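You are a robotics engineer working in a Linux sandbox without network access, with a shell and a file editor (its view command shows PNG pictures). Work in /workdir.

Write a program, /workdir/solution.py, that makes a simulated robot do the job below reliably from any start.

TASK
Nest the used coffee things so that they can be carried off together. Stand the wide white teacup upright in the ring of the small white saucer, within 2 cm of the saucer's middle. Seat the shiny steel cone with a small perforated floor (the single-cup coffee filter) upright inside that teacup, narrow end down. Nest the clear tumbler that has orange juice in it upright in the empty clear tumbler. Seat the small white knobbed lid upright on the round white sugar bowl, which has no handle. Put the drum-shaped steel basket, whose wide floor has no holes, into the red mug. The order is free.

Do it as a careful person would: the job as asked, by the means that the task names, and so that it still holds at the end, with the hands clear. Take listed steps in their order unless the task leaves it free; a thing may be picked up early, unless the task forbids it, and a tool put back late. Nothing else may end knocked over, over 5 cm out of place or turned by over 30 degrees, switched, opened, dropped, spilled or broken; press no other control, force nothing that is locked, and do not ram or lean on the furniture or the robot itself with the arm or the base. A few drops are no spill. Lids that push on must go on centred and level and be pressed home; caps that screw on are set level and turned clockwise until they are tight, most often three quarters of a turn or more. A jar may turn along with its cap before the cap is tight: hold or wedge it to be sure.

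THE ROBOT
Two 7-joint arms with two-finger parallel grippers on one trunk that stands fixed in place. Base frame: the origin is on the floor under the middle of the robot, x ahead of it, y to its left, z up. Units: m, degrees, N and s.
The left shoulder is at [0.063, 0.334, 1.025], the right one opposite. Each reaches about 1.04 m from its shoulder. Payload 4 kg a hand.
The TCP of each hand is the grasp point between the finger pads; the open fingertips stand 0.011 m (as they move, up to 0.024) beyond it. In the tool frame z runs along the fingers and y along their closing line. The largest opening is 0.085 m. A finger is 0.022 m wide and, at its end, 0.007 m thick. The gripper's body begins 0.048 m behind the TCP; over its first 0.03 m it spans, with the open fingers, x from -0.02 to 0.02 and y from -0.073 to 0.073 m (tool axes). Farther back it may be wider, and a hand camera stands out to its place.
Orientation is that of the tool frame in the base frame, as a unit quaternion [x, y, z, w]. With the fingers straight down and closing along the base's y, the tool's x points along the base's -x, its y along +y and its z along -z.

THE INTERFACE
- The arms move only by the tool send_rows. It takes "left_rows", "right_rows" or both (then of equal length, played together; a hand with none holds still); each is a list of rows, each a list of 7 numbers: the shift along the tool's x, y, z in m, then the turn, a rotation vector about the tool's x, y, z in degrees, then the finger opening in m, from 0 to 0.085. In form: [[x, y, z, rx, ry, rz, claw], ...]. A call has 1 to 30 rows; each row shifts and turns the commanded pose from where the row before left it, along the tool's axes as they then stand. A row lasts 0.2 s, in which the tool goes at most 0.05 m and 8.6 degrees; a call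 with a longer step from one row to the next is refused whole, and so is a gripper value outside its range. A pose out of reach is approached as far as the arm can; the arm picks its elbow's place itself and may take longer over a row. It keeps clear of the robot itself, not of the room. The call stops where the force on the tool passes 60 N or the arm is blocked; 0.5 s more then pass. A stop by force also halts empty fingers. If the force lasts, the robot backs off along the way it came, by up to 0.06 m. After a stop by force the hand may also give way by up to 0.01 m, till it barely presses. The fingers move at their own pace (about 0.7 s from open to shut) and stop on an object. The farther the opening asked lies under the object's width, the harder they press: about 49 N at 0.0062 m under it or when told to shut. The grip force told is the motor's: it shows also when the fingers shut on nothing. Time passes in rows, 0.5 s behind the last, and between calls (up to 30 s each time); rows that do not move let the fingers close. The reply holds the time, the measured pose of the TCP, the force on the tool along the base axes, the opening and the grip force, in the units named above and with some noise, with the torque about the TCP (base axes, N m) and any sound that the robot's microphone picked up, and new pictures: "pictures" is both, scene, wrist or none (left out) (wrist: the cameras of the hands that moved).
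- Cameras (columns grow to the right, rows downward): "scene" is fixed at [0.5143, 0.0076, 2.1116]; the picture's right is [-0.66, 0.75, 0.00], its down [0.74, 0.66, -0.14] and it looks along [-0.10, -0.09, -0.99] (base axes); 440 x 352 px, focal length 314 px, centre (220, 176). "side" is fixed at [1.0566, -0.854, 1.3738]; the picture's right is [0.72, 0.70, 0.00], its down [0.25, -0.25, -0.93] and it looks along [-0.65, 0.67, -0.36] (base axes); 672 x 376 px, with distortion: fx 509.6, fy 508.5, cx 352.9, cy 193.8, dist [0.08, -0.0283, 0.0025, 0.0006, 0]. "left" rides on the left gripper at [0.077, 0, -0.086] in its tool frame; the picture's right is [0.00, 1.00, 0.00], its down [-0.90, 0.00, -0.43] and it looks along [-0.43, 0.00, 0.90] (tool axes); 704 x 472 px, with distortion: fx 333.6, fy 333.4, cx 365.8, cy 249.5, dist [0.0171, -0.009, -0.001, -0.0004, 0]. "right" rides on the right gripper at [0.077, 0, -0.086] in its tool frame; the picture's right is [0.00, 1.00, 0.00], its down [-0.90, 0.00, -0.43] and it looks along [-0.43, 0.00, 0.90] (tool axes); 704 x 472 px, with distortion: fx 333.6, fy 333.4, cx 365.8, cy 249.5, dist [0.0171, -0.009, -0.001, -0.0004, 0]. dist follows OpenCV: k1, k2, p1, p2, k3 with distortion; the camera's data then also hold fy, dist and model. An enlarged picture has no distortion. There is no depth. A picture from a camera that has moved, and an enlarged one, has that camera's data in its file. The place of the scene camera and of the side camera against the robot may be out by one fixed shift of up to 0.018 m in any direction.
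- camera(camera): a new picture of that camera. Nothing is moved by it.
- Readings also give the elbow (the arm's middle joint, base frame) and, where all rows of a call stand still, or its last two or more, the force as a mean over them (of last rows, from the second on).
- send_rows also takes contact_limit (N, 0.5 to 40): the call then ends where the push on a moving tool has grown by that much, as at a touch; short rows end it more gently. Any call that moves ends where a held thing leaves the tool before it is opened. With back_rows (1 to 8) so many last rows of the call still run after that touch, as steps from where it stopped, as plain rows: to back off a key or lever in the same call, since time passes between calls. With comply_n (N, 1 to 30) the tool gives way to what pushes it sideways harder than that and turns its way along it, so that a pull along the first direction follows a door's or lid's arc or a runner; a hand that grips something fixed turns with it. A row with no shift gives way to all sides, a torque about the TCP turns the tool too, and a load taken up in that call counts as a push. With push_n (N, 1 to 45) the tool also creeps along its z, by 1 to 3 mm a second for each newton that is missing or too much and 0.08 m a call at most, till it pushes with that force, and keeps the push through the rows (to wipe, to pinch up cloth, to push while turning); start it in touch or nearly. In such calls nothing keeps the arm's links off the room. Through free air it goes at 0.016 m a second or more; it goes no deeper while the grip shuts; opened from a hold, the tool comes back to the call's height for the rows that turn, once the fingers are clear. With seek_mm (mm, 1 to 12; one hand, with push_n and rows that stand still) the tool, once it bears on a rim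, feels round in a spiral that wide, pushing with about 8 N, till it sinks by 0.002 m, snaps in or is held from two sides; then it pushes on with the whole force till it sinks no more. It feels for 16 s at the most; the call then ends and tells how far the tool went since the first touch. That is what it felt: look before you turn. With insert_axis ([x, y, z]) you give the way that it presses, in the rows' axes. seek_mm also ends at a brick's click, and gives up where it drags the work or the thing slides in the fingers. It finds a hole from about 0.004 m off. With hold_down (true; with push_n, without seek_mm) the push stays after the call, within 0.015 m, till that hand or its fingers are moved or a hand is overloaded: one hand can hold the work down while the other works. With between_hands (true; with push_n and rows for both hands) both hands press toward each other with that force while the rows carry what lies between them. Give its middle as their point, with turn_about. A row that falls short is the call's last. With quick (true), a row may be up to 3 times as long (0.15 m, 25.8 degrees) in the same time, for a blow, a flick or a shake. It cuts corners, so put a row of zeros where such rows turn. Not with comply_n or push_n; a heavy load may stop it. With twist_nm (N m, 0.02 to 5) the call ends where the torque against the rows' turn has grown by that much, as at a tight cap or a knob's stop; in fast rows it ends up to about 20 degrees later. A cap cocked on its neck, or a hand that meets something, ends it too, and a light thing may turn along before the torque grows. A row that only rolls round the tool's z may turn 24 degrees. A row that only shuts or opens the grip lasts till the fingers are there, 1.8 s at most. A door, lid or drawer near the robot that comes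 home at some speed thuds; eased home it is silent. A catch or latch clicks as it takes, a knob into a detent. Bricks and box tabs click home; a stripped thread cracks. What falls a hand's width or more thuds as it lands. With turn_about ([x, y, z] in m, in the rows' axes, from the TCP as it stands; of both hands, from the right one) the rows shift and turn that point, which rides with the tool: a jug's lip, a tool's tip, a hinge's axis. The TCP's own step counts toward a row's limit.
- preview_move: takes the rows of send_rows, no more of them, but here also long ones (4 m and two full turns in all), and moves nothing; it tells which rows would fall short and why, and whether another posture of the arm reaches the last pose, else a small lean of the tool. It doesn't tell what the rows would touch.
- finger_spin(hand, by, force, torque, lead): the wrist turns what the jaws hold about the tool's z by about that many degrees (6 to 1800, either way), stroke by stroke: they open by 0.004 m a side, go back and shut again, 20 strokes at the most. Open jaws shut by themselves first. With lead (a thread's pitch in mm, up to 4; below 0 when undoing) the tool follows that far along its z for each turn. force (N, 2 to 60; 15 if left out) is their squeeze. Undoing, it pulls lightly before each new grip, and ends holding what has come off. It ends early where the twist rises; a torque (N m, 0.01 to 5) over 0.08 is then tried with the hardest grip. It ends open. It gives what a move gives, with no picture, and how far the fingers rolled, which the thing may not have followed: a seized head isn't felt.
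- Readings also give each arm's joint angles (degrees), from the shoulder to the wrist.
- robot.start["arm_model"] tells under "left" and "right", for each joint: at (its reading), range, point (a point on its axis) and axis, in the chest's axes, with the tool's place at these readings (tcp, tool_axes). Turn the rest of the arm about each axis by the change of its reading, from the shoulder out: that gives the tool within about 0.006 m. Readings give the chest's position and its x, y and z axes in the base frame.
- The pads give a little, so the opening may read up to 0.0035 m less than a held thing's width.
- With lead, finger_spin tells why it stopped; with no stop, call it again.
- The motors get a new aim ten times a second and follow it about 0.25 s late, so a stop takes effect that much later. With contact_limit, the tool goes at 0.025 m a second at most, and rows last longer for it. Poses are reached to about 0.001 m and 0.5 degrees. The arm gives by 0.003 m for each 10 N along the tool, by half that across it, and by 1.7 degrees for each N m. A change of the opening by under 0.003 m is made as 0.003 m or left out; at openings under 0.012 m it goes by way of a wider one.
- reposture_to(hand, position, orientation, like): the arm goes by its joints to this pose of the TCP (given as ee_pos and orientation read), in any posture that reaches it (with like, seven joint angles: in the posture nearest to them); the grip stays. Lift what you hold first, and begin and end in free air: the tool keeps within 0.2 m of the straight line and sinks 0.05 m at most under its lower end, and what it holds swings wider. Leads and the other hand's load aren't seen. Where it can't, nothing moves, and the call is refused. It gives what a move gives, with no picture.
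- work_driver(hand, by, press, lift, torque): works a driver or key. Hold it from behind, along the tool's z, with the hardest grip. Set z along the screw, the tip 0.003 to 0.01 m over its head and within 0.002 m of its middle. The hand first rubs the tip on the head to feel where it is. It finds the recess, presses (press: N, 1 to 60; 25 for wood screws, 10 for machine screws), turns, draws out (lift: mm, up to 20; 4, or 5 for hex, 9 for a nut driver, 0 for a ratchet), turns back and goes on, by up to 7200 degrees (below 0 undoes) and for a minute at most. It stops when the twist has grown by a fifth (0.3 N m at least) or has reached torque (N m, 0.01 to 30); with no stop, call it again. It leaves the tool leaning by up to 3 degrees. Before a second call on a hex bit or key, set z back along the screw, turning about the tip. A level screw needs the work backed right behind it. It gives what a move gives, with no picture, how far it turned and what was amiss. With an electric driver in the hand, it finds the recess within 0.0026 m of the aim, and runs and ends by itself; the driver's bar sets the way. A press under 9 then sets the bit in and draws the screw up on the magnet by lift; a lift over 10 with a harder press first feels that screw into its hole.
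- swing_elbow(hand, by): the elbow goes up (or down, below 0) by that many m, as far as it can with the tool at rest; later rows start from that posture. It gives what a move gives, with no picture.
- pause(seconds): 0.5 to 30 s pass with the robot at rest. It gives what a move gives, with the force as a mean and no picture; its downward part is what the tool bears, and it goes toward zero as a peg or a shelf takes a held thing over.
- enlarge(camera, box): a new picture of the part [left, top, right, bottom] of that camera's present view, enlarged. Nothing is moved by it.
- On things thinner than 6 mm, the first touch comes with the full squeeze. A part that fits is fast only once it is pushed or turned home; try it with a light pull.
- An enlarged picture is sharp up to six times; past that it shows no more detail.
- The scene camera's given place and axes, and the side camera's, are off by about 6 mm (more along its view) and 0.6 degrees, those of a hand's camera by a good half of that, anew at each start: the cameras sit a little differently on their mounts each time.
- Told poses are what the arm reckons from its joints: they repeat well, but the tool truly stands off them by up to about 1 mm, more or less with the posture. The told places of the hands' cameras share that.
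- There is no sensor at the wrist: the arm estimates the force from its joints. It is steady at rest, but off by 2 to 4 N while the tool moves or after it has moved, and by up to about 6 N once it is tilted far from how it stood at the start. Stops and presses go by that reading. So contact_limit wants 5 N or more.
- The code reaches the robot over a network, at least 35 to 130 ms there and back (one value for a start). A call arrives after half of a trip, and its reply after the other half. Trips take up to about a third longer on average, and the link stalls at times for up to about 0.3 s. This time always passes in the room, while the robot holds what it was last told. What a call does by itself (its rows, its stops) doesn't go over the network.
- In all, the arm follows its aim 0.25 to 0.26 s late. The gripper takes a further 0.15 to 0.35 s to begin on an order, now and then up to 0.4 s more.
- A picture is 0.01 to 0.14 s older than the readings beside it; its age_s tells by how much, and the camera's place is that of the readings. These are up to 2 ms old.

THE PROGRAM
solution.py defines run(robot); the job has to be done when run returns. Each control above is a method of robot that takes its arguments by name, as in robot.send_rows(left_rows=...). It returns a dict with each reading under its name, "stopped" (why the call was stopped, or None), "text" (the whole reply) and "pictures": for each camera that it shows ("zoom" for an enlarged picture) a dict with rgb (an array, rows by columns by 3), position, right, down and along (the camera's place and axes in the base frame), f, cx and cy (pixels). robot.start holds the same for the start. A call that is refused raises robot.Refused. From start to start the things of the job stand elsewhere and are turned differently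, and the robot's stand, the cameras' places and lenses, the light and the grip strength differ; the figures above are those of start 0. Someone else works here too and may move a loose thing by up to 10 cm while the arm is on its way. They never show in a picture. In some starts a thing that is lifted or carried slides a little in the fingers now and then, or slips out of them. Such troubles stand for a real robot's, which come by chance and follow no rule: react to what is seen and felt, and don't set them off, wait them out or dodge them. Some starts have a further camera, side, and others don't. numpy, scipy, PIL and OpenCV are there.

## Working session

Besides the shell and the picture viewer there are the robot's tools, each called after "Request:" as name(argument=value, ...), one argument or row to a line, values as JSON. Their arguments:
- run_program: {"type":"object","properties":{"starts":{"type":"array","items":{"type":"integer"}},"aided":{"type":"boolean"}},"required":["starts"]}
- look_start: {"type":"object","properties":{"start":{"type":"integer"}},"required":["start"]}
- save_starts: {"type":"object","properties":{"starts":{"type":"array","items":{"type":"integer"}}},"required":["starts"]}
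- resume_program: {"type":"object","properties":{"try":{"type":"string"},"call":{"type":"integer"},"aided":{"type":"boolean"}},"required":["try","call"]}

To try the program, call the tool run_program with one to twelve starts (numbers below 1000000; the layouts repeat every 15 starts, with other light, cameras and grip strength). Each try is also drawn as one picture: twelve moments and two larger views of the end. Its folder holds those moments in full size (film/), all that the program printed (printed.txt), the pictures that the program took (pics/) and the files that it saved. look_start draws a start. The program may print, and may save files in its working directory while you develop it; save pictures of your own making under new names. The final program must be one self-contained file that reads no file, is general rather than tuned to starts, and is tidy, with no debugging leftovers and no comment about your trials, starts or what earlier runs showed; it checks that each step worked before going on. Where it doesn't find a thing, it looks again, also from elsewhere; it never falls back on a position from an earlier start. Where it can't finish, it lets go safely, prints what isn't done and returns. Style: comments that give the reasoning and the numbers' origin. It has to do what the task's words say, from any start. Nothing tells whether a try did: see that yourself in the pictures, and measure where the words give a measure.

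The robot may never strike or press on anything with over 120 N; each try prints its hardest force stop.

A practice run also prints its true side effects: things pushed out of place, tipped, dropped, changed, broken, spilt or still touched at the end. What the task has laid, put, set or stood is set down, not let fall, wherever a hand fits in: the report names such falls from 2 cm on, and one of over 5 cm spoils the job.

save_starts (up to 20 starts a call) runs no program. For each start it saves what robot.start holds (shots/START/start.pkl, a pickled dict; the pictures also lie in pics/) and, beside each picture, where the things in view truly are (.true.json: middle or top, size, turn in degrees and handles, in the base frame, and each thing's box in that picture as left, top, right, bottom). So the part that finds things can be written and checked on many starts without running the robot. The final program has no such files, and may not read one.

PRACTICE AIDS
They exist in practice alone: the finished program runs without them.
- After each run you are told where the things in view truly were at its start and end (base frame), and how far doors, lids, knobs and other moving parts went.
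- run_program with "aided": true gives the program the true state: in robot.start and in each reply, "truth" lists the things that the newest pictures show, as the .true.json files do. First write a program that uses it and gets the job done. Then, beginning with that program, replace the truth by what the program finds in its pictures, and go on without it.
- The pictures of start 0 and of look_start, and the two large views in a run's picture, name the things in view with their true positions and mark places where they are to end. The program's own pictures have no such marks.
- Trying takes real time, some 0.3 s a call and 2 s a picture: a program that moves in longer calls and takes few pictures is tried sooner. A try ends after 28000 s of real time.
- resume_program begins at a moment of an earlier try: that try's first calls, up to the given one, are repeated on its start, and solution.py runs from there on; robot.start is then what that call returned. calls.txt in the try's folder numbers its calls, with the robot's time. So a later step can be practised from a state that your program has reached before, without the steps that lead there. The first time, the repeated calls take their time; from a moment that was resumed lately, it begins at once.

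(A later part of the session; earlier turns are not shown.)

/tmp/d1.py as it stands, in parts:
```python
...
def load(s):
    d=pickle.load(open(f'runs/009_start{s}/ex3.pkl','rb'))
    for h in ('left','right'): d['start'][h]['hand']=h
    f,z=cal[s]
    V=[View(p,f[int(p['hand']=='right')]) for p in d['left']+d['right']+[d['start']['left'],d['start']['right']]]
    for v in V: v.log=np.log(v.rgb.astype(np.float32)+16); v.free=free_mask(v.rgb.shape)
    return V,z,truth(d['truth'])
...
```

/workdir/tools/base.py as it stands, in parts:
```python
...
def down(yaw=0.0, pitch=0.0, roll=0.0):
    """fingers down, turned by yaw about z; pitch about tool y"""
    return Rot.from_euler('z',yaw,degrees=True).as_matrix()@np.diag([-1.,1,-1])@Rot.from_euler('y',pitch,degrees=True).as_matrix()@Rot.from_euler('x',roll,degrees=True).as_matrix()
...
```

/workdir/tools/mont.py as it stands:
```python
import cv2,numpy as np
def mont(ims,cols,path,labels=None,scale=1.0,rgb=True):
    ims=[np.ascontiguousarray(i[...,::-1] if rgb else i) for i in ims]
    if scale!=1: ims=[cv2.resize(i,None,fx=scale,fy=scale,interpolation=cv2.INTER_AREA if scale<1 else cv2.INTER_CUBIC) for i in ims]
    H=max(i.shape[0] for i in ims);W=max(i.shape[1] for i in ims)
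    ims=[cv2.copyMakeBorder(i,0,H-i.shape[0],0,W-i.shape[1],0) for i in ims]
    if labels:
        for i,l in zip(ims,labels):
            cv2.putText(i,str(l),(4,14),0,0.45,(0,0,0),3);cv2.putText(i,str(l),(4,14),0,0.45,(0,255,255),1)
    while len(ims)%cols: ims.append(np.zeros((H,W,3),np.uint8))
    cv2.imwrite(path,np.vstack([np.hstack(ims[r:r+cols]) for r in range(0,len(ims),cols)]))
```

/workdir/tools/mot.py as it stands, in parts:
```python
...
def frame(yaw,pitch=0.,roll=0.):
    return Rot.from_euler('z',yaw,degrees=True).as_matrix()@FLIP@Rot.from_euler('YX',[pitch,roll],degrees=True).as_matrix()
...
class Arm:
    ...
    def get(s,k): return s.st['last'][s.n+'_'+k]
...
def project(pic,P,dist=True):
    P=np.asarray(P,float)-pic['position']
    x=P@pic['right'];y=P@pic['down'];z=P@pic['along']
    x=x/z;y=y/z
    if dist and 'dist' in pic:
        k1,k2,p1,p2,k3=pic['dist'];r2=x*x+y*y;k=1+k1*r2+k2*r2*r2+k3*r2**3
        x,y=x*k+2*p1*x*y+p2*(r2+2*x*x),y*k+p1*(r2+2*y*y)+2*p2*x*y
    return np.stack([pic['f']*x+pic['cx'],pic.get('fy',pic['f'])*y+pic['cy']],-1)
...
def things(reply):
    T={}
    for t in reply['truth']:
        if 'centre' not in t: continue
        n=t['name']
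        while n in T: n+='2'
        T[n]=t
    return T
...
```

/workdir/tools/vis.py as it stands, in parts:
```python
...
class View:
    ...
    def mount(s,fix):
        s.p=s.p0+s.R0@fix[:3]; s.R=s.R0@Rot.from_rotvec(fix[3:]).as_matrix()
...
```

View /workdir/view/a.png

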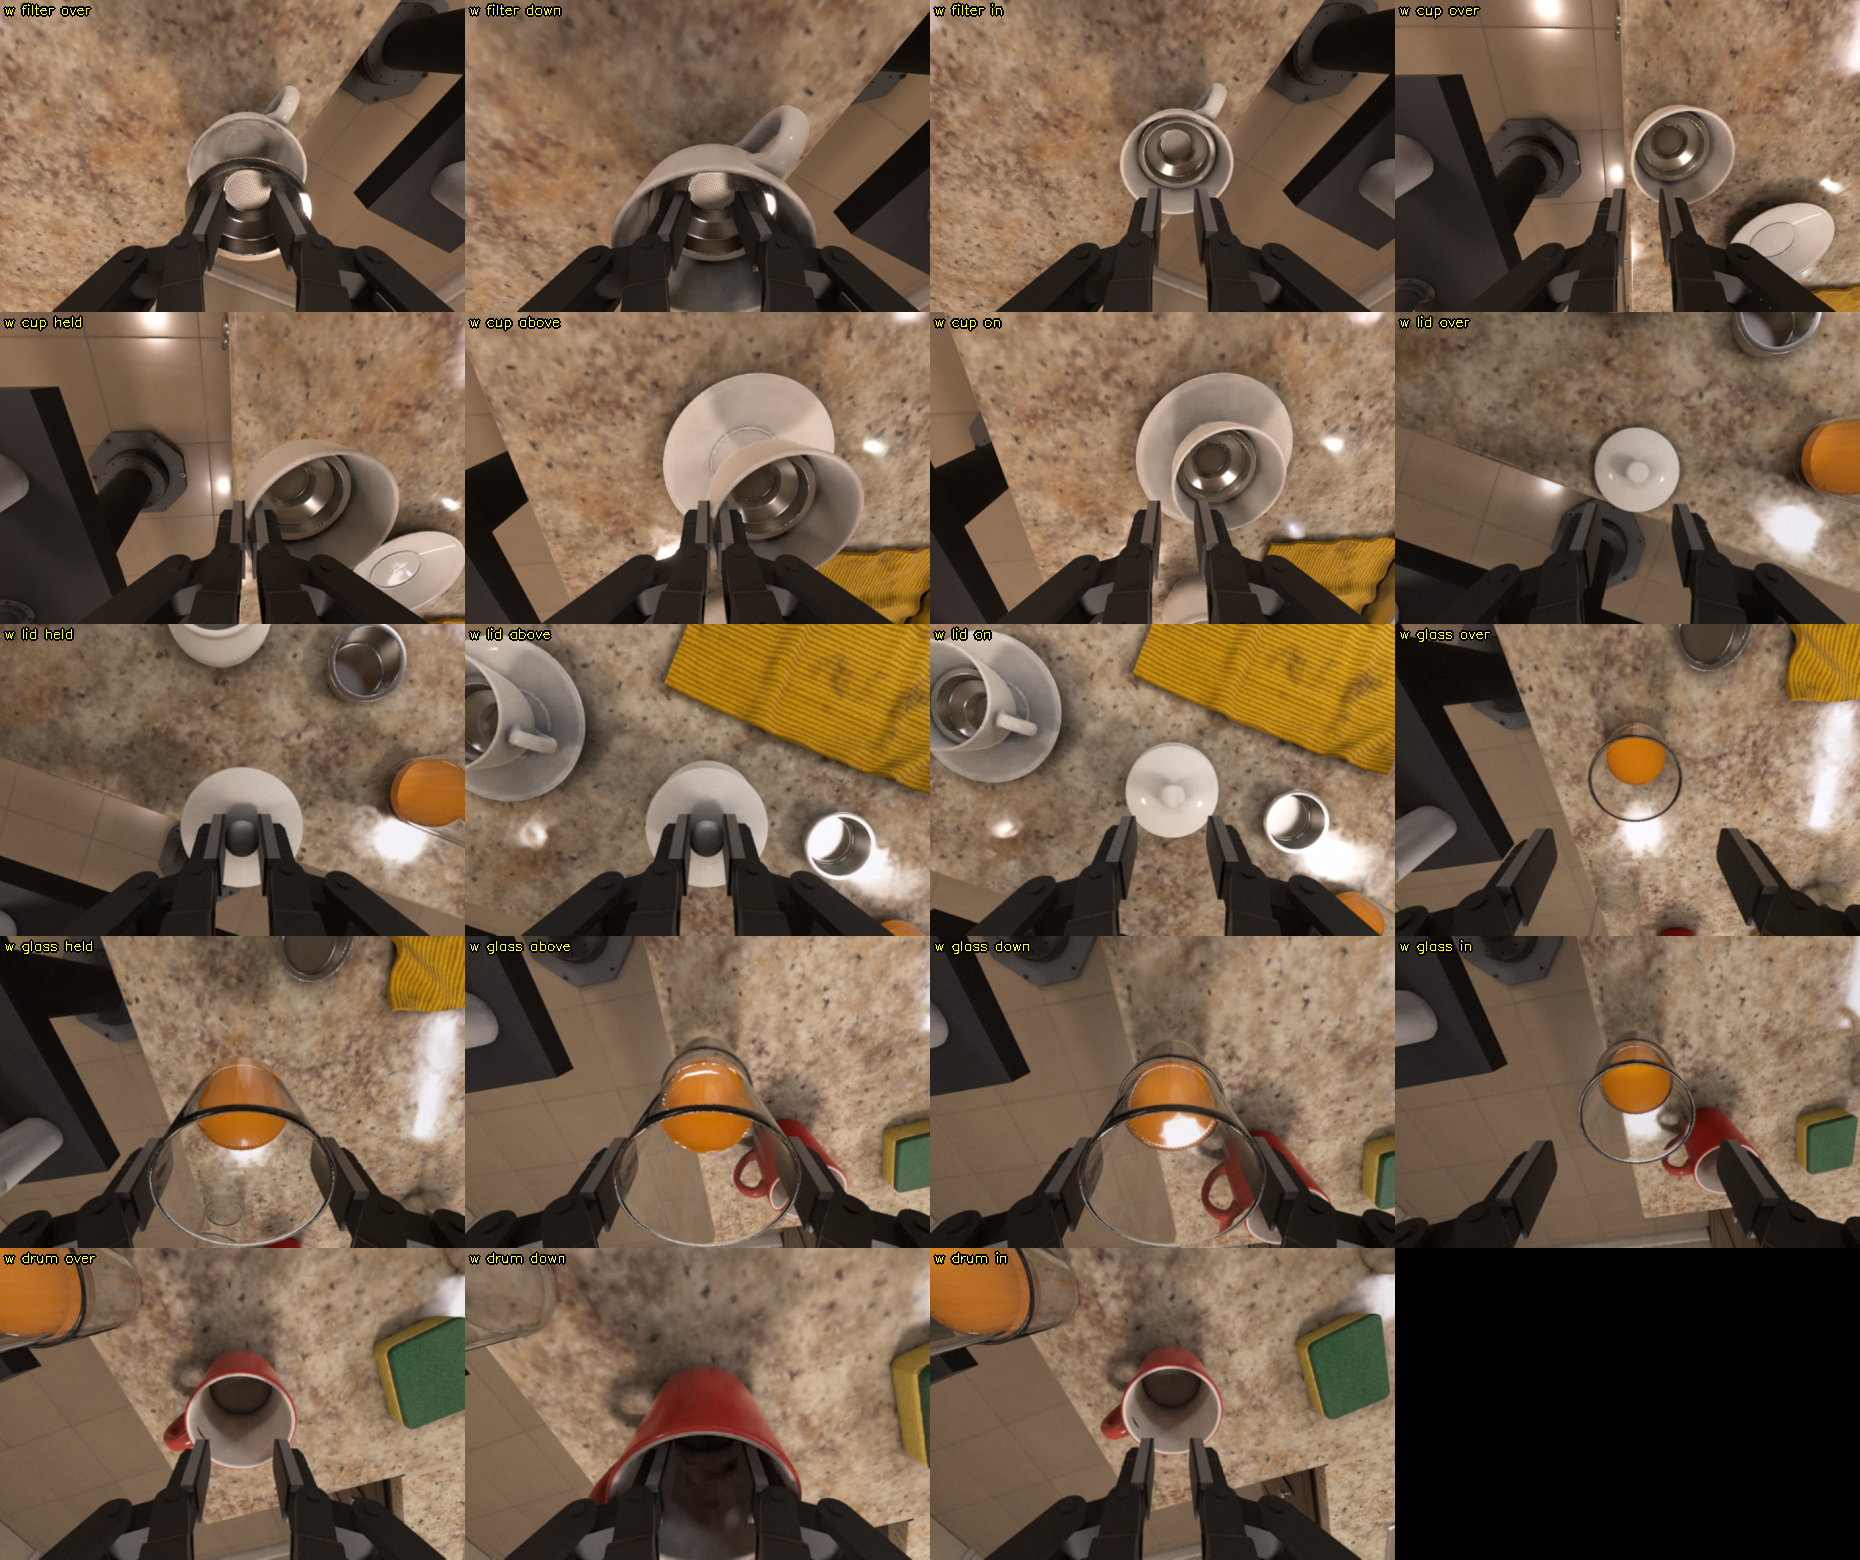

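```bash
mkdir -p /workdir/src; cd /workdir; cat > src/a_geometry.py <<'E'
"""Nest the used coffee things.

All nine things are round, so each is found by the circles that its edges draw in the pictures of
the hand cameras. Every move of a thing goes the same way: look, grip, lift, look at how it hangs,
look at its host, lower it by feel, let go, and look whether it sits. A step that fails is begun
again from what is then seen. Units are m, degrees and N, in the base frame.
"""
from collections import namedtuple
from itertools import combinations, product

import cv2
import numpy as np
from scipy import ndimage
from scipy.spatial.transform import Rotation

UP = np.array([0.0, 0.0, 1.0])

# ---------------------------------------------------------------------------------------------
# The things
# ---------------------------------------------------------------------------------------------

# Sizes as triangulated from hand camera pictures. rings: (radius, height over the foot) of the
# circles that show as edges, the rim first. handle: (reach from the axis, height of its top).
Shape = namedtuple("Shape", "label radius height rings handle", defaults=[None])
GLASS_RINGS = [(0.0400, 0.0910), (0.0374, 0.0910), (0.0350, 0.0090)]
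SHAPES = {
    "saucer": Shape("saucer", 0.075, 0.021, [(0.0747, 0.0200)]),
    "teacup": Shape("teacup", 0.044, 0.0624, [(0.0440, 0.0620), (0.0412, 0.0620)], (0.069, 0.055)),
    "bowl": Shape("sugar bowl", 0.0445, 0.065, [(0.0387, 0.0650), (0.0353, 0.0650), (0.0448, 0.0310)]),
    "lid": Shape("lid", 0.0395, 0.036, [(0.0392, 0.0090), (0.0090, 0.0320)]),
    "mug": Shape("red mug", 0.040, 0.095, [(0.0384, 0.0945), (0.0360, 0.0945)], (0.077, 0.082)),
    "juice": Shape("tumbler with juice", 0.040, 0.092, GLASS_RINGS),
    "glass": Shape("empty tumbler", 0.040, 0.092, GLASS_RINGS),
    "cone": Shape("cone filter", 0.0345, 0.026,
                  [(0.0330, 0.0255), (0.0280, 0.0165), (0.0192, 0.0070)]),
    "drum": Shape("drum basket", 0.0345, 0.0234, [(0.0330, 0.0225), (0.0245, 0.0020)]),
}


def unit(v):
    return v / np.linalg.norm(v, axis=-1, keepdims=True)


def heading(degrees):
    """The level unit vector, or vectors, at that angle from the base's x."""
    a = np.radians(degrees)
    return np.stack([np.cos(a), np.sin(a), np.zeros_like(a)], axis=-1)


def bearing(v):
    return np.degrees(np.arctan2(v[1], v[0]))


class Thing:
    """Where a thing is: the middle of its foot, its axis and the bearing of its handle."""

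    def __init__(self, kind, foot, axis=UP, handle=None):
        self.kind, self.shape = kind, SHAPES[kind]
        self.foot, self.axis, self.handle = np.array(foot, float), np.array(axis, float), handle

    def at(self, height):
        return self.foot + height * self.axis

    @property
    def top(self):
        return self.at(self.shape.height)

    @property
    def tilt(self):
        return np.degrees(np.arccos(min(1.0, self.axis[2])))


# ---------------------------------------------------------------------------------------------
# The hand's shape
# ---------------------------------------------------------------------------------------------

CAMERA_IN_TOOL = np.array([0.077, 0.0, -0.086])
OPEN = 0.085


def fingertip(gap):
    """How far the fingertips stand beyond the TCP: they swing on 0.057 m links, from 0.024 m
    when nearly shut to 0.011 m when open."""
    return 0.024 - 0.0572 * (1 - np.sqrt(1 - ((gap - 0.012) / 0.1144) ** 2))


def box_corners(xs, ys, zs):
    return np.array(list(product(xs, ys, zs)))


def finger_parts(gap):
    """Both fingers as convex pieces (their corners in the tool frame): pad, knuckle and link."""
    end, inner = fingertip(gap), gap / 2
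    sections = [box_corners((-0.011, 0.011), (inner, inner + 0.011), [end]),
                box_corners((-0.012, 0.012), (inner, inner + 0.014), [end - 0.033]),
                box_corners((-0.018, 0.018), (inner - 0.002, inner + 0.026), [end - 0.050]),
                box_corners((-0.020, 0.020), (0.005, 0.073), [-0.070])]
    return [np.vstack(pair) * [1, side, 1] for pair in zip(sections, sections[1:]) for side in (1, -1)]
E
cat > src/b_vision.py <<'E'


# ---------------------------------------------------------------------------------------------
# Seeing
# ---------------------------------------------------------------------------------------------

class View:
    """A hand camera's picture, with its geometry and the directions of its edges."""

    def __init__(self, picture, hand, tcp, tool, gap, mount):
        self.rgb, self.hand = picture["rgb"], hand
        self.matrix = np.array([[picture["f"], 0, picture["cx"]],
                                [0, picture.get("fy", picture["f"]), picture["cy"]], [0, 0, 1.0]])
        self.distortion = np.array(picture.get("dist", np.zeros(5)), float)
        self.told_place = np.array(picture["position"], float)
        self.told_axes = Rotation.from_matrix(
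            np.column_stack([picture["right"], picture["down"], picture["along"]])).as_matrix()
        self.set_mount(mount)
        # In logarithms an edge is as strong in shade as in light; 16 levels keep the grain of
        # the darkest parts down.
        self.log = np.log(self.rgb.astype(np.float32) + 16)
        self.edges = edge_directions(self.log)
        self.free = np.ones(self.rgb.shape[:2], np.float32)
        for part in finger_parts(gap):
            self.hide(tcp + part @ tool.T)

    def set_mount(self, mount):
        """Correct the told pose by a shift and a turn (radians) in the camera's own axes."""
        self.place = self.told_place + self.told_axes @ mount[:3]
        self.axes = self.told_axes @ Rotation.from_rotvec(mount[3:]).as_matrix()

    def hide(self, points):
        """Leave out the part of the picture that the hull of these points covers."""
        hull = cv2.convexHull(self.project(points).astype(np.int32))
        cv2.fillConvexPoly(self.free, hull, 0)
        cv2.polylines(self.free, [hull], True, 0, 6)

    def project(self, points):
        c = ((points - self.place) @ self.axes).astype(np.float32)
        # The lens model holds only near the picture, so far points are kept just outside of it.
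        x, y = (np.clip(c[..., i] / np.maximum(c[..., 2], 1e-3), -1.6, 1.6) for i in (0, 1))
        k1, k2, p1, p2, k3 = self.distortion.tolist()
        (fx, _, cx), (_, fy, cy), _ = self.matrix.tolist()
        r2 = x * x + y * y
        k = 1 + r2 * (k1 + r2 * (k2 + r2 * k3))
        return np.stack([fx * (x * k + 2 * p1 * x * y + p2 * (r2 + 2 * x * x)) + cx,
                         fy * (y * k + 2 * p2 * x * y + p1 * (r2 + 2 * y * y)) + cy], axis=-1)

    def rays(self, pixels):
        flat = cv2.undistortPoints(np.array(pixels, float).reshape(-1, 1, 2), self.matrix, self.distortion)
        return np.column_stack([flat.reshape(-1, 2), np.ones(len(flat))])

    def sees(self, point):
        """Whether the point is in the picture and seen from less than 50 degrees off the plumb."""
        return unit(self.place - point)[2] > 0.64 and sample(self.free, self.project(point[None])) > 0.5

    def along_edges(self, pixels, tangents):
        """For each pixel, how well an edge runs along the tangent (-1 to 1), and whether it is in view."""
        u, v = tangents[..., 0], tangents[..., 1]
        field, free = sample(self.edges, pixels), sample(self.free, pixels)
        return free * (field[..., 0] * (v * v - u * u) - field[..., 1] * 2 * u * v) / (u * u + v * v + 1e-9), free


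def sample(image, pixels):
    values = cv2.remap(image, pixels.reshape(-1, pixels.shape[-2], 2), None, cv2.INTER_LINEAR)
    return values.reshape(pixels.shape[:-1] + image.shape[2:])


def edge_directions(image):
    """The direction across the edge at each pixel, as cosine and sine of twice its angle.

    Dividing by the contrast round about lets a faint rim count like a strong one, and still leaves
    a crest on the edge's middle. Slopes under 2 % a pixel are grain and fade out.
    """
    du, dv = cv2.Scharr(image, -1, 1, 0) / 32, cv2.Scharr(image, -1, 0, 1) / 32
    uu, vv, uv = (du * du).mean(2), (dv * dv).mean(2), (du * dv).mean(2)
    power = uu + vv
    scale = 0.7 * power + 0.3 * cv2.GaussianBlur(power, (0, 0), 2.0) + 0.02 ** 2
    return np.dstack([(uu - vv) / scale, 2 * uv / scale])


def circles(rings, feet, axes, count=72):
    """Points on the rings for each pose: an array of poses by rings by count by 3."""
    first = unit(np.cross([0.0, 1.0, 0.0], axes))
    turn = heading(np.linspace(0, 360, count, endpoint=False))
    spokes = turn @ np.stack([first, np.cross(axes, first), axes], axis=1)
    radii, heights = np.array(rings).T[:, :, None, None]
    return feet[:, None, None] + radii * spokes[:, None] + heights * axes[:, None, None]


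def ring_evidence(rings, feet, axes, views):
    """For each pose, how well the rings lie on edges: about 0.7 for a match and 0 for granite."""
    points, total, seen = circles(rings, feet, axes), 0.0, 0.0
    for view in views:
        pixels = view.project(points)
        agree, free = view.along_edges(pixels, np.roll(pixels, 1, 2) - np.roll(pixels, -1, 2))
        total, seen = total + agree.mean((1, 2)), seen + free.mean((1, 2))
    # The added fifth of a view keeps a short arc from scoring like a whole ring.
    return total / (seen + 0.2)


def fit(thing, views, shift, rise=0.0, tilt=0.0):
    """The pose near the thing's that fits the views best, and its evidence.

    shift, rise and tilt tell how far the pose may well be off. A cloud of poses is drawn, then
    drawn again round its best members, which copes with the side peaks that double edges make.
    """
    rings, pivot = thing.shape.rings, thing.shape.rings[0][1]
    spread = np.array([shift, shift, rise, np.radians(tilt), np.radians(tilt)])
    random = np.random.default_rng(0)
    size = 150 * 2 ** (np.count_nonzero(spread) - 2)

    def poses(steps):
        axes = unit(thing.axis + (steps * spread)[:, 3:] @ np.eye(3)[:2])
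        return thing.at(pivot) + (steps * spread)[:, :3] - pivot * axes, axes

    best = np.zeros((1, 5))
    steps = random.normal(size=(4 * size, 5))
    for _ in range(9):
        steps = np.vstack([best, steps * (spread > 0)])
        # The small pull toward the first guess settles what the picture leaves open.
        merit = ring_evidence(rings, *poses(steps), views) - 0.004 * (steps ** 2).sum(1)
        best = steps[np.argsort(-merit)[:size // 12]]
        steps = best[random.integers(len(best), size=size)] + 0.7 * random.multivariate_normal(
            np.zeros(5), np.cov(best.T) + 1e-4 * np.eye(5), size)
    feet, axes = poses(best.mean(0, keepdims=True))
    return Thing(thing.kind, feet[0], axes[0], thing.handle), ring_evidence(rings, feet, axes, views)[0]
E
cat > tools/load.py <<'E'
import pickle, numpy as np, glob, sys, time, cv2
sys.path.insert(0,'/workdir/tools')
from mont import mont
np.set_printoptions(linewidth=200,suppress=True)
NAME={'teacup':'teacup','saucer':'saucer','single filter basket':'cone','blind filter basket':'drum','sugar bowl lid':'lid','sugar bowl':'bowl','tumbler':'glass','mug':'mug'}
def source(parts=None):
    ns={}
    exec(''.join(open(f).read() for f in sorted(glob.glob('/workdir/src/*.py')) if parts is None or f.split('/')[-1][0] in parts),ns)
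    return ns
def truth(T):
    out=[]
    for t in T or []:
        if 'centre' not in t or t['name'] not in NAME: continue
        c=np.array(t['centre'],float);k=NAME[t['name']];hd=None
        if k in('teacup','mug'):
            u=c[:2]-np.array(t['handles'][0][:2]);c[:2]+=u/np.linalg.norm(u)*(0.012 if k=='teacup' else 0.018); hd=np.degrees(np.arctan2(-u[1],-u[0]))
        out.append((k,c,t['tilt'],hd))
    return out
E
cat > /tmp/f1.py <<'E'
import sys; sys.path.insert(0,'tools')
from load import *
globals().update(source('ab'))
cal=pickle.load(open('view/cal0.pkl','rb')); print(cal)
d=pickle.load(open('runs/006_start0/ex5.pkl','rb'))
ims=[];lab=[]
todo={'filter over':[('cone',1),('teacup',0)],'filter in':[('cone',1),('teacup',0)],'cup over':[('teacup',0),('cone',1)],'cup held':[('teacup',1)],'cup above':[('teacup',1),('saucer',0)],'cup on':[('teacup',1),('saucer',0),('cone',1)],
'lid over':[('lid',0)],'lid held':[('lid',1),('drum',0)],'lid on':[('lid',1)],'glass over':[('glass',0)],'glass held':[('glass',1)],'glass above':[('glass',1)],'glass down':[('glass',1)],'glass in':[('glass',1)],'drum over':[('mug',0)],'drum in':[('mug',0)]}
for k,L in todo.items():
    p=d['w '+k]; m=cal[p['hand']]; m=m[0] if isinstance(m,tuple) else m
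    v=View(p,p['hand'],p['tcp'],p['R'],p['gap'],np.array(m)); T=truth(p['truth'])
    im=v.rgb.copy(); im[(v.free<0.5)&(cv2.dilate(v.free,np.ones((3,3)))>0.5)]=(0,255,255)
    for kind,free in L:
        c=min((t for t in T if t[0]==kind),key=lambda t:np.linalg.norm(t[1]-p['tcp']))
        th=Thing(kind,c[1]-UP*SHAPES[kind].height/2+[0.002,-0.002,0 if not free else 0.001])
        if not free: th.foot[2]=0.91
        t=time.time(); f,sc=fit(th,[v],0.004,0.004*free,4*free); t=time.time()-t
        print(k,kind,'err',np.round((f.at(f.shape.height/2)-c[1])*1000,1),'tilt',round(f.tilt,1),c[2],'score',round(float(sc),2),round(t,2))
        for q in v.project(circles(f.shape.rings,f.foot[None],f.axis[None],36)).reshape(-1,2): cv2.circle(im,(int(round(q[0])),int(round(q[1]))),1,(0,255,0),-1)
    ims.append(im[100:,100:630]);lab.append(k)
mont(ims,4,'view/a.png',lab,scale=0.9)
E
python /tmp/f1.py
```

```text
{'left': (array([-0.00235144, -0.00028739,  0.00043225, -0.00592361, -0.00707679,  0.00207864]), np.float64(0.910422670859081)), 'right': (array([-0.00007806,  0.00036212,  0.00473293,  0.00197183,  0.0019574 ,  0.00082593]), np.float64(0.9100887314234799))}
filter over cone err [-3.1  2.5 -4.7] tilt 4.1 1 score 0.43 0.23
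filter over teacup err [-0.2 -0.4  0.2] tilt 0.0 0 score 0.5 0.02
filter in cone err [-0.5 -0.8  4.3] tilt 5.6 0 score 0.68 0.18
filter in teacup err [-0.8  0.1  0.2] tilt 0.0 0 score 0.78 0.02
cup over teacup err [-0.2 -0.5  0.2] tilt 0.0 0 score 0.86 0.02
cup over cone err [-1.2  1.5  6.9] tilt 3.7 0 score 0.54 0.18
cup held teacup err [ 1.6 -0.9 -1.3] tilt 2.6 3 score 0.68 0.11
cup above teacup err [ 0.6 -1.5 -0.4] tilt 2.9 2 score 0.69 0.11
cup above saucer err [0.1 0.1 0.5] tilt 0.0 0 score 0.66 0.01
cup on teacup err [-0.  -0.9 -0.2] tilt 1.2 0 score 0.76 0.12
cup on saucer err [-0.1  0.1  0.5] tilt 0.0 0 score 0.72 0.01
cup on cone err [ 0.2 -1.7  0.7] tilt 5.5 0 score 0.54 0.2
lid over lid err [ 0.1 -0.8  0. ] tilt 0.0 0 score 0.76 0.02
lid held lid err [ 0.2 -0.5 -0.6] tilt 2.5 0 score 0.53 0.14
lid held drum err [ 1.1 -2.2 -0.3] tilt 0.0 0 score 0.52 0.02
lid on lid err [-0.2 -0.7 -0.7] tilt 1.7 0 score 0.65 0.19
glass over glass err [-0.  -0.4  0. ] tilt 0.0 0 score 0.68 0.02
glass held glass err [-0.4 -3.3 -0.8] tilt 3.0 0 score 0.37 0.2
glass above glass err [-1.4 -6.8 -2.1] tilt 4.8 1 score 0.43 0.25
glass down glass err [ 0.2 -3.3 -0.5] tilt 2.6 0 score 0.52 0.23
glass in glass err [-0.3 -3.1 -0.4] tilt 3.5 0 score 0.63 0.18
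drum over mug err [ 0.  -0.6  0.5] tilt 0.0 0 score 0.82 0.02
drum in mug err [-0.2 -0.3  0.5] tilt 0.0 0 score 0.86 0.02
```

View /workdir/view/a.png

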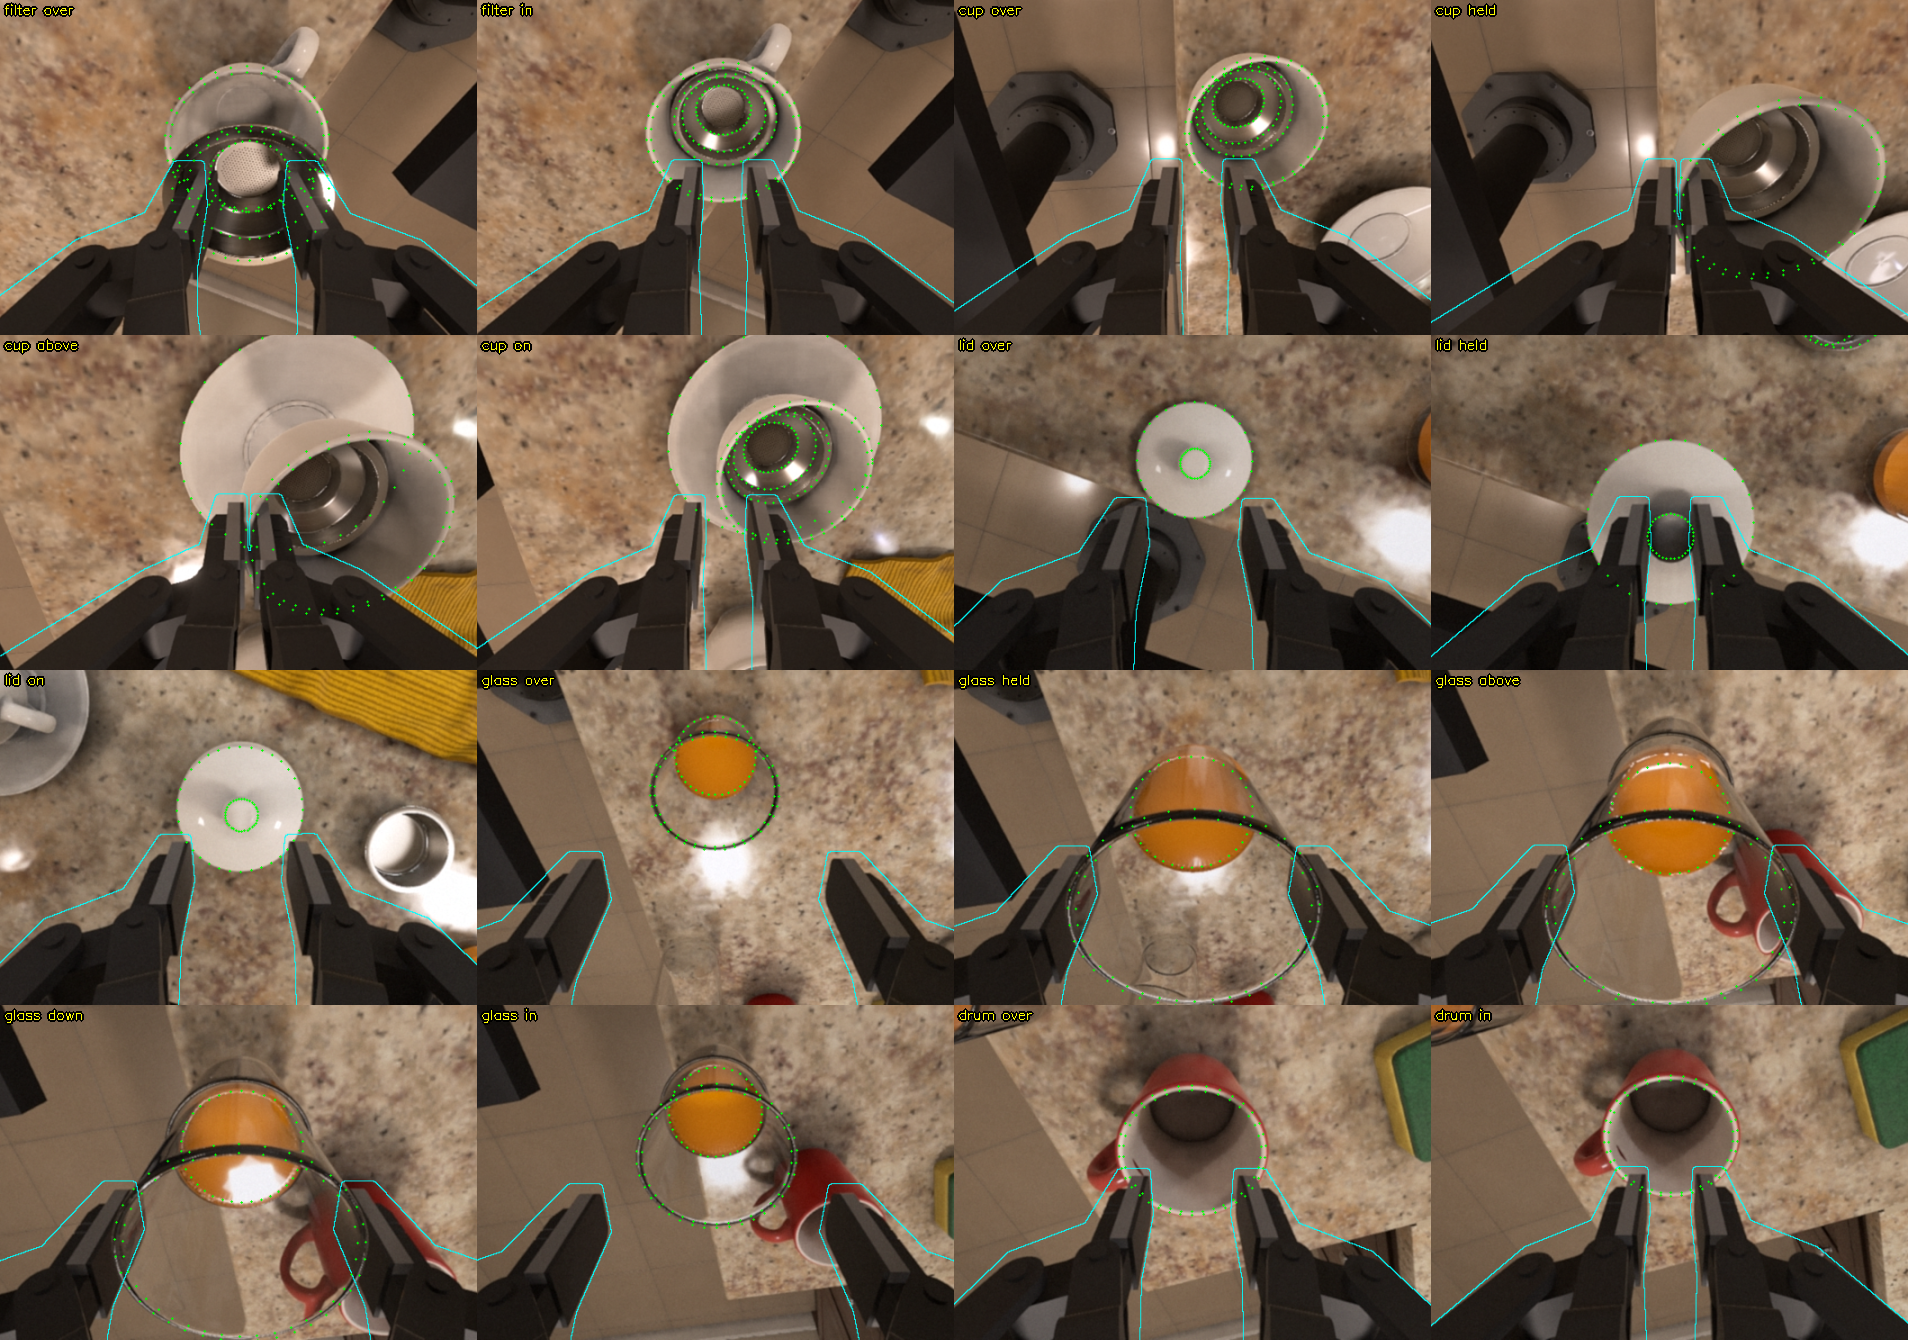

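```bash
cd /workdir; cat tools/ex6.py | cut -c1-260; grep -v "^ *$" runs/008_start0/printed.txt | cut -c1-200 | head -70
```

```text
def run(robot):
    st={'last':robot.start}
    A=Arm(robot,'right',st); A.claw=0.0
    b=np.array([0.4815,-0.442])
    def both():
        r=robot.camera(camera='side'); print('    ',[(t['centre'],t['tilt'],t['yaw'],t['foot_top_z']) for t in r['truth'] if t['name']=='tumbler'])
    A.move([*b,1.085],[-110,0,0]); A.move([*b,1.085])
    A.move([*b,1.072],step=0.002,contact_limit=6)
    for k in range(10):
        A.send([[0,0,0.001,0,0,0,0.0]]+[[0,0,0,0,0,0,0.0]]*3); print(A.p,A.get('contact_force'))
        if A.get('contact_force')[2]>1: break
    both()
    for k in range(7):
        r=A.send([[0,0,0,0,0,-1,0.0]]*4,push_n=4); print(A.p,A.get('contact_force'),r['stopped']); both()
    A.grip(0.085,3); A.move(A.p+[0,0,0.05],step=0.01); both()
    # drum grips
    c=np.array([0.643,-0.087])
    A.move([0.56,-0.25,1.11]);A.move([c[0],c[1],1.04],[-60,0,0],0.02)
    for depth,g,ox,oy in ((0.011,0.036,0,0),(0.011,0.036,0.0015,0),(0.011,0.040,0,0.0015),(0.008,0.046,0,0),(0.008,0.046,0.002,0),(0.008,0.046,0,0.002),(0.004,0.046,0.002,0),(0.016,0.037,0.002,0),(0.016,0.037,0,0.002)):
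        print('=====',depth,g,ox,oy)
        z=0.9334-depth+tip(g); q=c+frame(-60)[:2,:2]@[ox,oy]
        A.move([*q,z+0.03],claw=0.02)
        A.move([*q,z],step=0.005,contact_limit=8)
        A.grip(g,3)
        A.move([*q,z+0.02],step=0.015)
        t=tru(robot,'blind filter basket'); print('   hold',np.round((np.array(t['centre'])-A.p)@A.R,4),'depth',t['centre'][2]+0.0117-(A.p[2]-tip(g)))
        A.move([*q,A.p[2]-(t['foot_top_z'][0]-0.911)],step=0.005,contact_limit=8)
        A.grip(0.02,3)
        t=tru(robot,'blind filter basket'); c=np.array(t['centre'][:2])
right move [ 0.4815 -0.442   1.085 ] [-110.    0.    0.] err 0.8mm 0.05deg stop= t=93.5 F=[1.3, -0.5, -2.9] gap=0.0793 gf=48.8 q=[-20.1, 17.4, -7.1, 78.5, 2.1, 84.2, 83.2] model=[ 0.57 83.81 84.47]
right move [ 0.4815 -0.442   1.085 ] [-110.    0.    0.] err 0.9mm 0.17deg stop= t=94.3 F=[0.0, -0.5, -3.1] gap=0.0793 gf=49.2 q=[-20.1, 17.3, -7.2, 78.8, 2.1, 84.0, 83.2] model=[ 0.57 83.81 84.47]
right move [ 0.4815 -0.442   1.072 ] [-110.    0.    0.] err 0.8mm 0.17deg stop= t=96.4 F=[-0.6, 0.7, -2.7] gap=0.0793 gf=49.1 q=[-20.1, 17.8, -7.2, 80.6, 2.2, 81.9, 83.1] model=[ 0.56 81.51 84.47]
[ 0.4823 -0.442   1.0709] [-1.0, 0.8, -1.0]
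[ 0.4823 -0.4419  1.0702] [-0.6, 1.0, -1.2]
[ 0.4822 -0.4418  1.0698] [-1.4, 1.2, -0.5]
[ 0.4821 -0.4418  1.0698] [-1.3, 1.1, 0.7]
[ 0.4817 -0.4418  1.0695] [-1.5, 0.9, 2.9]
     [([0.482, -0.442, 1.036], 0, 54.0, [0.989, 1.082]), ([0.481, -0.442, 0.956], 0, -146.0, [0.91, 1.002])]
[ 0.482  -0.443   1.0695] [-0.7, -1.5, 0.2] None
     [([0.482, -0.443, 1.036], 0, 57.0, [0.989, 1.082]), ([0.482, -0.443, 0.956], 0, -144.0, [0.91, 1.002])]
[ 0.4821 -0.4424  1.0675] [0.2, -0.8, -2.8] None
     [([0.482, -0.443, 1.034], 0, 61.0, [0.988, 1.08]), ([0.482, -0.443, 0.956], 0, -143.0, [0.91, 1.002])]
[ 0.4826 -0.4424  1.0636] [0.9, -0.1, 0.8] None
     [([0.482, -0.443, 1.03], 0, 65.0, [0.984, 1.076]), ([0.482, -0.442, 0.956], 0, -141.0, [0.91, 1.002])]
[ 0.4822 -0.4426  1.0635] [-0.5, -0.7, 0.1] None
     [([0.482, -0.443, 1.03], 0, 69.0, [0.984, 1.076]), ([0.482, -0.442, 0.956], 0, -137.0, [0.91, 1.002])]
[ 0.4822 -0.4424  1.0635] [-0.4, 0.4, 0.4] None
     [([0.482, -0.442, 1.03], 0, 73.0, [0.984, 1.076]), ([0.482, -0.442, 0.956], 0, -133.0, [0.91, 1.002])]
[ 0.4822 -0.4423  1.0635] [-0.8, -0.4, -0.5] None
     [([0.482, -0.442, 1.03], 0, 77.0, [0.984, 1.076]), ([0.482, -0.442, 0.956], 0, -129.0, [0.91, 1.002])]
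[ 0.4822 -0.4421  1.0635] [-0.8, -1.1, -0.4] None
     [([0.482, -0.442, 1.03], 0, 81.0, [0.984, 1.076]), ([0.482, -0.442, 0.956], 0, -125.0, [0.91, 1.002])]
right grip 0.085 -> 0.0853 gf=0.1 F=[-0.5, -0.1, 1.4] stopped=None
right move [ 0.4822 -0.4422  1.1125] [-110.    0.    0.] err 0.6mm 0.46deg stop= t=118.4 F=[0.2, 0.0, -0.3] gap=0.0853 gf=0.1 q=[-20.1, 16.9, -7.3, 74.3, 2.2, 88.6, 83.2] model=[ 0.59 88.78 84.47]
     [([0.482, -0.442, 1.03], 0, 81.0, [0.984, 1.076]), ([0.482, -0.442, 0.956], 0, -125.0, [0.91, 1.002])]
right move [ 0.56 -0.25  1.11] [-110.    0.    0.] err 2.0mm 0.37deg stop= t=121.0 F=[-0.9, 1.0, 1.5] gap=0.0853 gf=0.0 q=[2.5, 28.0, -11.6, 58.6, 5.2, 94.1, 57.6] model=[ 0.64 93.5  60.41]
right move [ 0.643 -0.087  1.04 ] [-60.   0.   0.] err 1.3mm 0.58deg stop= t=123.3 F=[0.3, 0.3, 0.9] gap=0.0205 gf=0.1 q=[18.3, 51.3, -19.1, 29.4, 15.6, 100.7, 92.4] model=[ 0.71 99.47 96.93]
===== 0.011 0.036 0 0
right move [ 0.643  -0.087   0.9751] [-60.   0.   0.] err 1.4mm 0.41deg stop= t=125.1 F=[-1.7, -0.9, 0.3] gap=0.0205 gf=0.1 q=[15.9, 50.6, -19.9, 42.9, 14.8, 88.2, 90.8] model=[ 0.68 86.79 96.93]
right move [ 0.643  -0.087   0.9451] [-60.   0.   0.] err 0.4mm 0.26deg stop= t=127.1 F=[-0.9, -0.1, 1.5] gap=0.0205 gf=0.1 q=[15.4, 50.9, -19.6, 48.2, 15.3, 82.7, 89.9] model=[ 0.67 81.86 96.93]
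right grip 0.036 -> 0.036 gf=0.0 F=[-0.4, 1.1, 1.7] stopped=None
right move [ 0.643  -0.087   0.9651] [-60.   0.   0.] err 0.4mm 0.26deg stop= t=130.5 F=[0.7, 0.6, 0.7] gap=0.036 gf=0.2 q=[15.8, 50.5, -19.7, 45.3, 15.2, 85.9, 90.4] model=[ 0.68 85.1  96.93]
   truth blind filter basket [0.644, -0.087, 0.941] tilt 0 [0.929, 0.953] yaw -83.0
   hold [-0.0004  0.0005  0.0239] depth 0.010527095401066555
right move [ 0.643  -0.087   0.9469] [-60.   0.   0.] err 0.8mm 0.51deg stop= t=132.1 F=[1.1, 0.0, -0.6] gap=0.036 gf=0.0 q=[15.4, 51.4, -19.7, 46.8, 15.1, 84.2, 90.3] model=[ 0.67 82.14 96.93]
right grip 0.02 -> 0.02 gf=0.1 F=[0.9, -0.8, 0.9] stopped=None
   truth blind filter basket [0.643, -0.087, 0.922] tilt 0 [0.91, 0.933] yaw -83.0
===== 0.011 0.036 0.0015 0
right move [ 0.6422 -0.0857  0.9751] [-60.   0.   0.] err 0.8mm 0.26deg stop= t=135.4 F=[-0.2, -0.3, 0.5] gap=0.02 gf=0.0 q=[16.1, 50.2, -19.7, 43.9, 15.1, 87.5, 90.3] model=[ 0.68 86.76 96.8 ]
right move [ 0.6422 -0.0857  0.9451] [-60.   0.   0.] err 0.3mm 0.15deg stop= t=137.4 F=[-1.0, -1.4, 0.6] gap=0.02 gf=0.0 q=[15.6, 50.9, -19.6, 48.1, 15.3, 82.8, 89.8] model=[ 0.67 81.83 96.8 ]
right grip 0.036 -> 0.0365 gf=0.1 F=[-1.3, -1.6, 1.6] stopped=None
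right move [ 0.6422 -0.0857  0.9651] [-60.   0.   0.] err 0.7mm 0.51deg stop= t=140.1 F=[-0.7, 0.4, -1.1] gap=0.0365 gf=0.1 q=[15.9, 51.0, -19.7, 44.2, 14.9, 87.0, 90.4] model=[ 0.68 85.07 96.8 ]
   truth blind filter basket [0.642, -0.086, 0.942] tilt 2 [0.929, 0.955] yaw -82.0
   hold [-0.0006  0.0001  0.0226] depth 0.011827095401066523
right move [ 0.6422 -0.0857  0.9466] [-60.   0.   0.] err 0.3mm 0.28deg stop= t=141.7 F=[-0.3, -1.1, 0.0] gap=0.0365 gf=0.1 q=[15.6, 50.9, -19.6, 48.0, 15.3, 82.9, 89.8] model=[ 0.67 82.06 96.8 ]
right grip 0.02 -> 0.0205 gf=0.1 F=[0.2, -1.0, 0.3] stopped=None
   truth blind filter basket [0.642, -0.086, 0.922] tilt 0 [0.91, 0.933] yaw -82.0
===== 0.011 0.04 0 0.0015
right move [ 0.6433 -0.0852  0.9747] [-60.   0.   0.] err 1.0mm 0.32deg stop= t=144.4 F=[0.1, -1.1, -0.4] gap=0.0205 gf=0.0 q=[16.1, 50.4, -19.7, 43.5, 15.1, 87.6, 90.4] model=[ 0.68 86.9  96.8 ]
right move [ 0.6433 -0.0852  0.9447] [-60.   0.   0.] err 1.3mm 0.43deg stop= t=146.5 F=[-0.8, -0.6, 0.9] gap=0.0205 gf=0.1 q=[15.6, 51.6, -19.6, 46.9, 15.1, 83.8, 90.1] model=[ 0.67 81.97 96.8 ]
right grip 0.04 -> 0.0375 gf=0.0 F=[-1.3, 0.5, 1.2] stopped=None
right move [ 0.6433 -0.0852  0.9647] [-60.   0.   0.] err 0.6mm 0.34deg stop= t=149.7 F=[0.2, -0.2, 0.9] gap=0.0405 gf=0.0 q=[15.9, 50.5, -19.6, 45.2, 15.2, 85.9, 90.1] model=[ 0.68 85.21 96.8 ]
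   truth blind filter basket [0.646, -0.089, 0.922] tilt 0 [0.91, 0.933] yaw -80.0
   hold [-0.0043  0.0004  0.0432] depth -0.00923974396020144
right move [ 0.6433 -0.0852  0.9662] [-60.   0.   0.] err 1.0mm 0.54deg stop= t=150.7 F=[-0.8, -0.7, 0.1] gap=0.0405 gf=0.0 q=[16.3, 51.0, -19.6, 44.1, 15.4, 87.0, 90.7] model=[ 0.68 85.47 96.8 ]
right grip 0.02 -> 0.0205 gf=0.0 F=[-1.0, -0.9, 0.1] stopped=None
   truth blind filter basket [0.646, -0.089, 0.922] tilt 0 [0.91, 0.933] yaw -80.0
===== 0.008 0.046 0 0
right move [ 0.646  -0.089   0.9768] [-60.   0.   0.] err 0.5mm 0.50deg stop= t=153.4 F=[-1.3, 0.6, -1.1] gap=0.0205 gf=0.1 q=[15.6, 50.8, -19.8, 42.3, 14.8, 88.6, 91.1] model=[ 0.68 87.48 97.21]
right move [ 0.646  -0.089   0.9468] [-60.   0.   0.] err 0.9mm 0.25deg stop= t=155.4 F=[-0.5, -0.9, 1.2] gap=0.0205 gf=0.0 q=[15.4, 51.3, -19.5, 47.2, 15.4, 83.3, 90.2] model=[ 0.67 82.5  97.21]
right grip 0.046 -> 0.0447 gf=0.0 F=[-0.1, 0.4, 1.8] stopped=None
right move [ 0.646  -0.089   0.9668] [-60.   0.   0.] err 2.0mm 0.36deg stop= t=158.7 F=[-1.6, -0.2, 0.5] gap=0.0467 gf=0.1 q=[15.7, 50.8, -19.5, 44.6, 15.3, 86.4, 90.5] model=[ 0.68 85.77 97.21]
   truth blind filter basket [0.645, -0.09, 0.922] tilt 0 [0.91, 0.933] yaw -77.0
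   hold [-0.0001 -0.0007  0.0429] depth -0.009784617551462538
right move [ 0.646  -0.089   0.9659] [-60.   0.   0.] err 0.3mm 0.44deg stop= t=159.7 F=[-1.1, -0.2, 0.2] gap=0.0467 gf=0.0 q=[15.6, 51.2, -19.7, 43.7, 15.0, 87.1, 91.3] model=[ 0.68 85.62 97.21]
right grip 0.02 -> 0.02 gf=0.1 F=[-1.2, -0.3, 0.1] stopped=None
   truth blind filter basket [0.645, -0.09, 0.922] tilt 0 [0.91, 0.933] yaw -77.0
===== 0.008 0.046 0.002 0
right move [ 0.644  -0.0883  0.9768] [-60.   0.   0.] err 0.8mm 0.28deg stop= t=162.5 F=[0.8, -0.2, -0.5] gap=0.02 gf=0.1 q=[16.1, 50.4, -19.5, 43.1, 15.2, 88.2, 90.6] model=[ 0.68 87.17 97.07]
```

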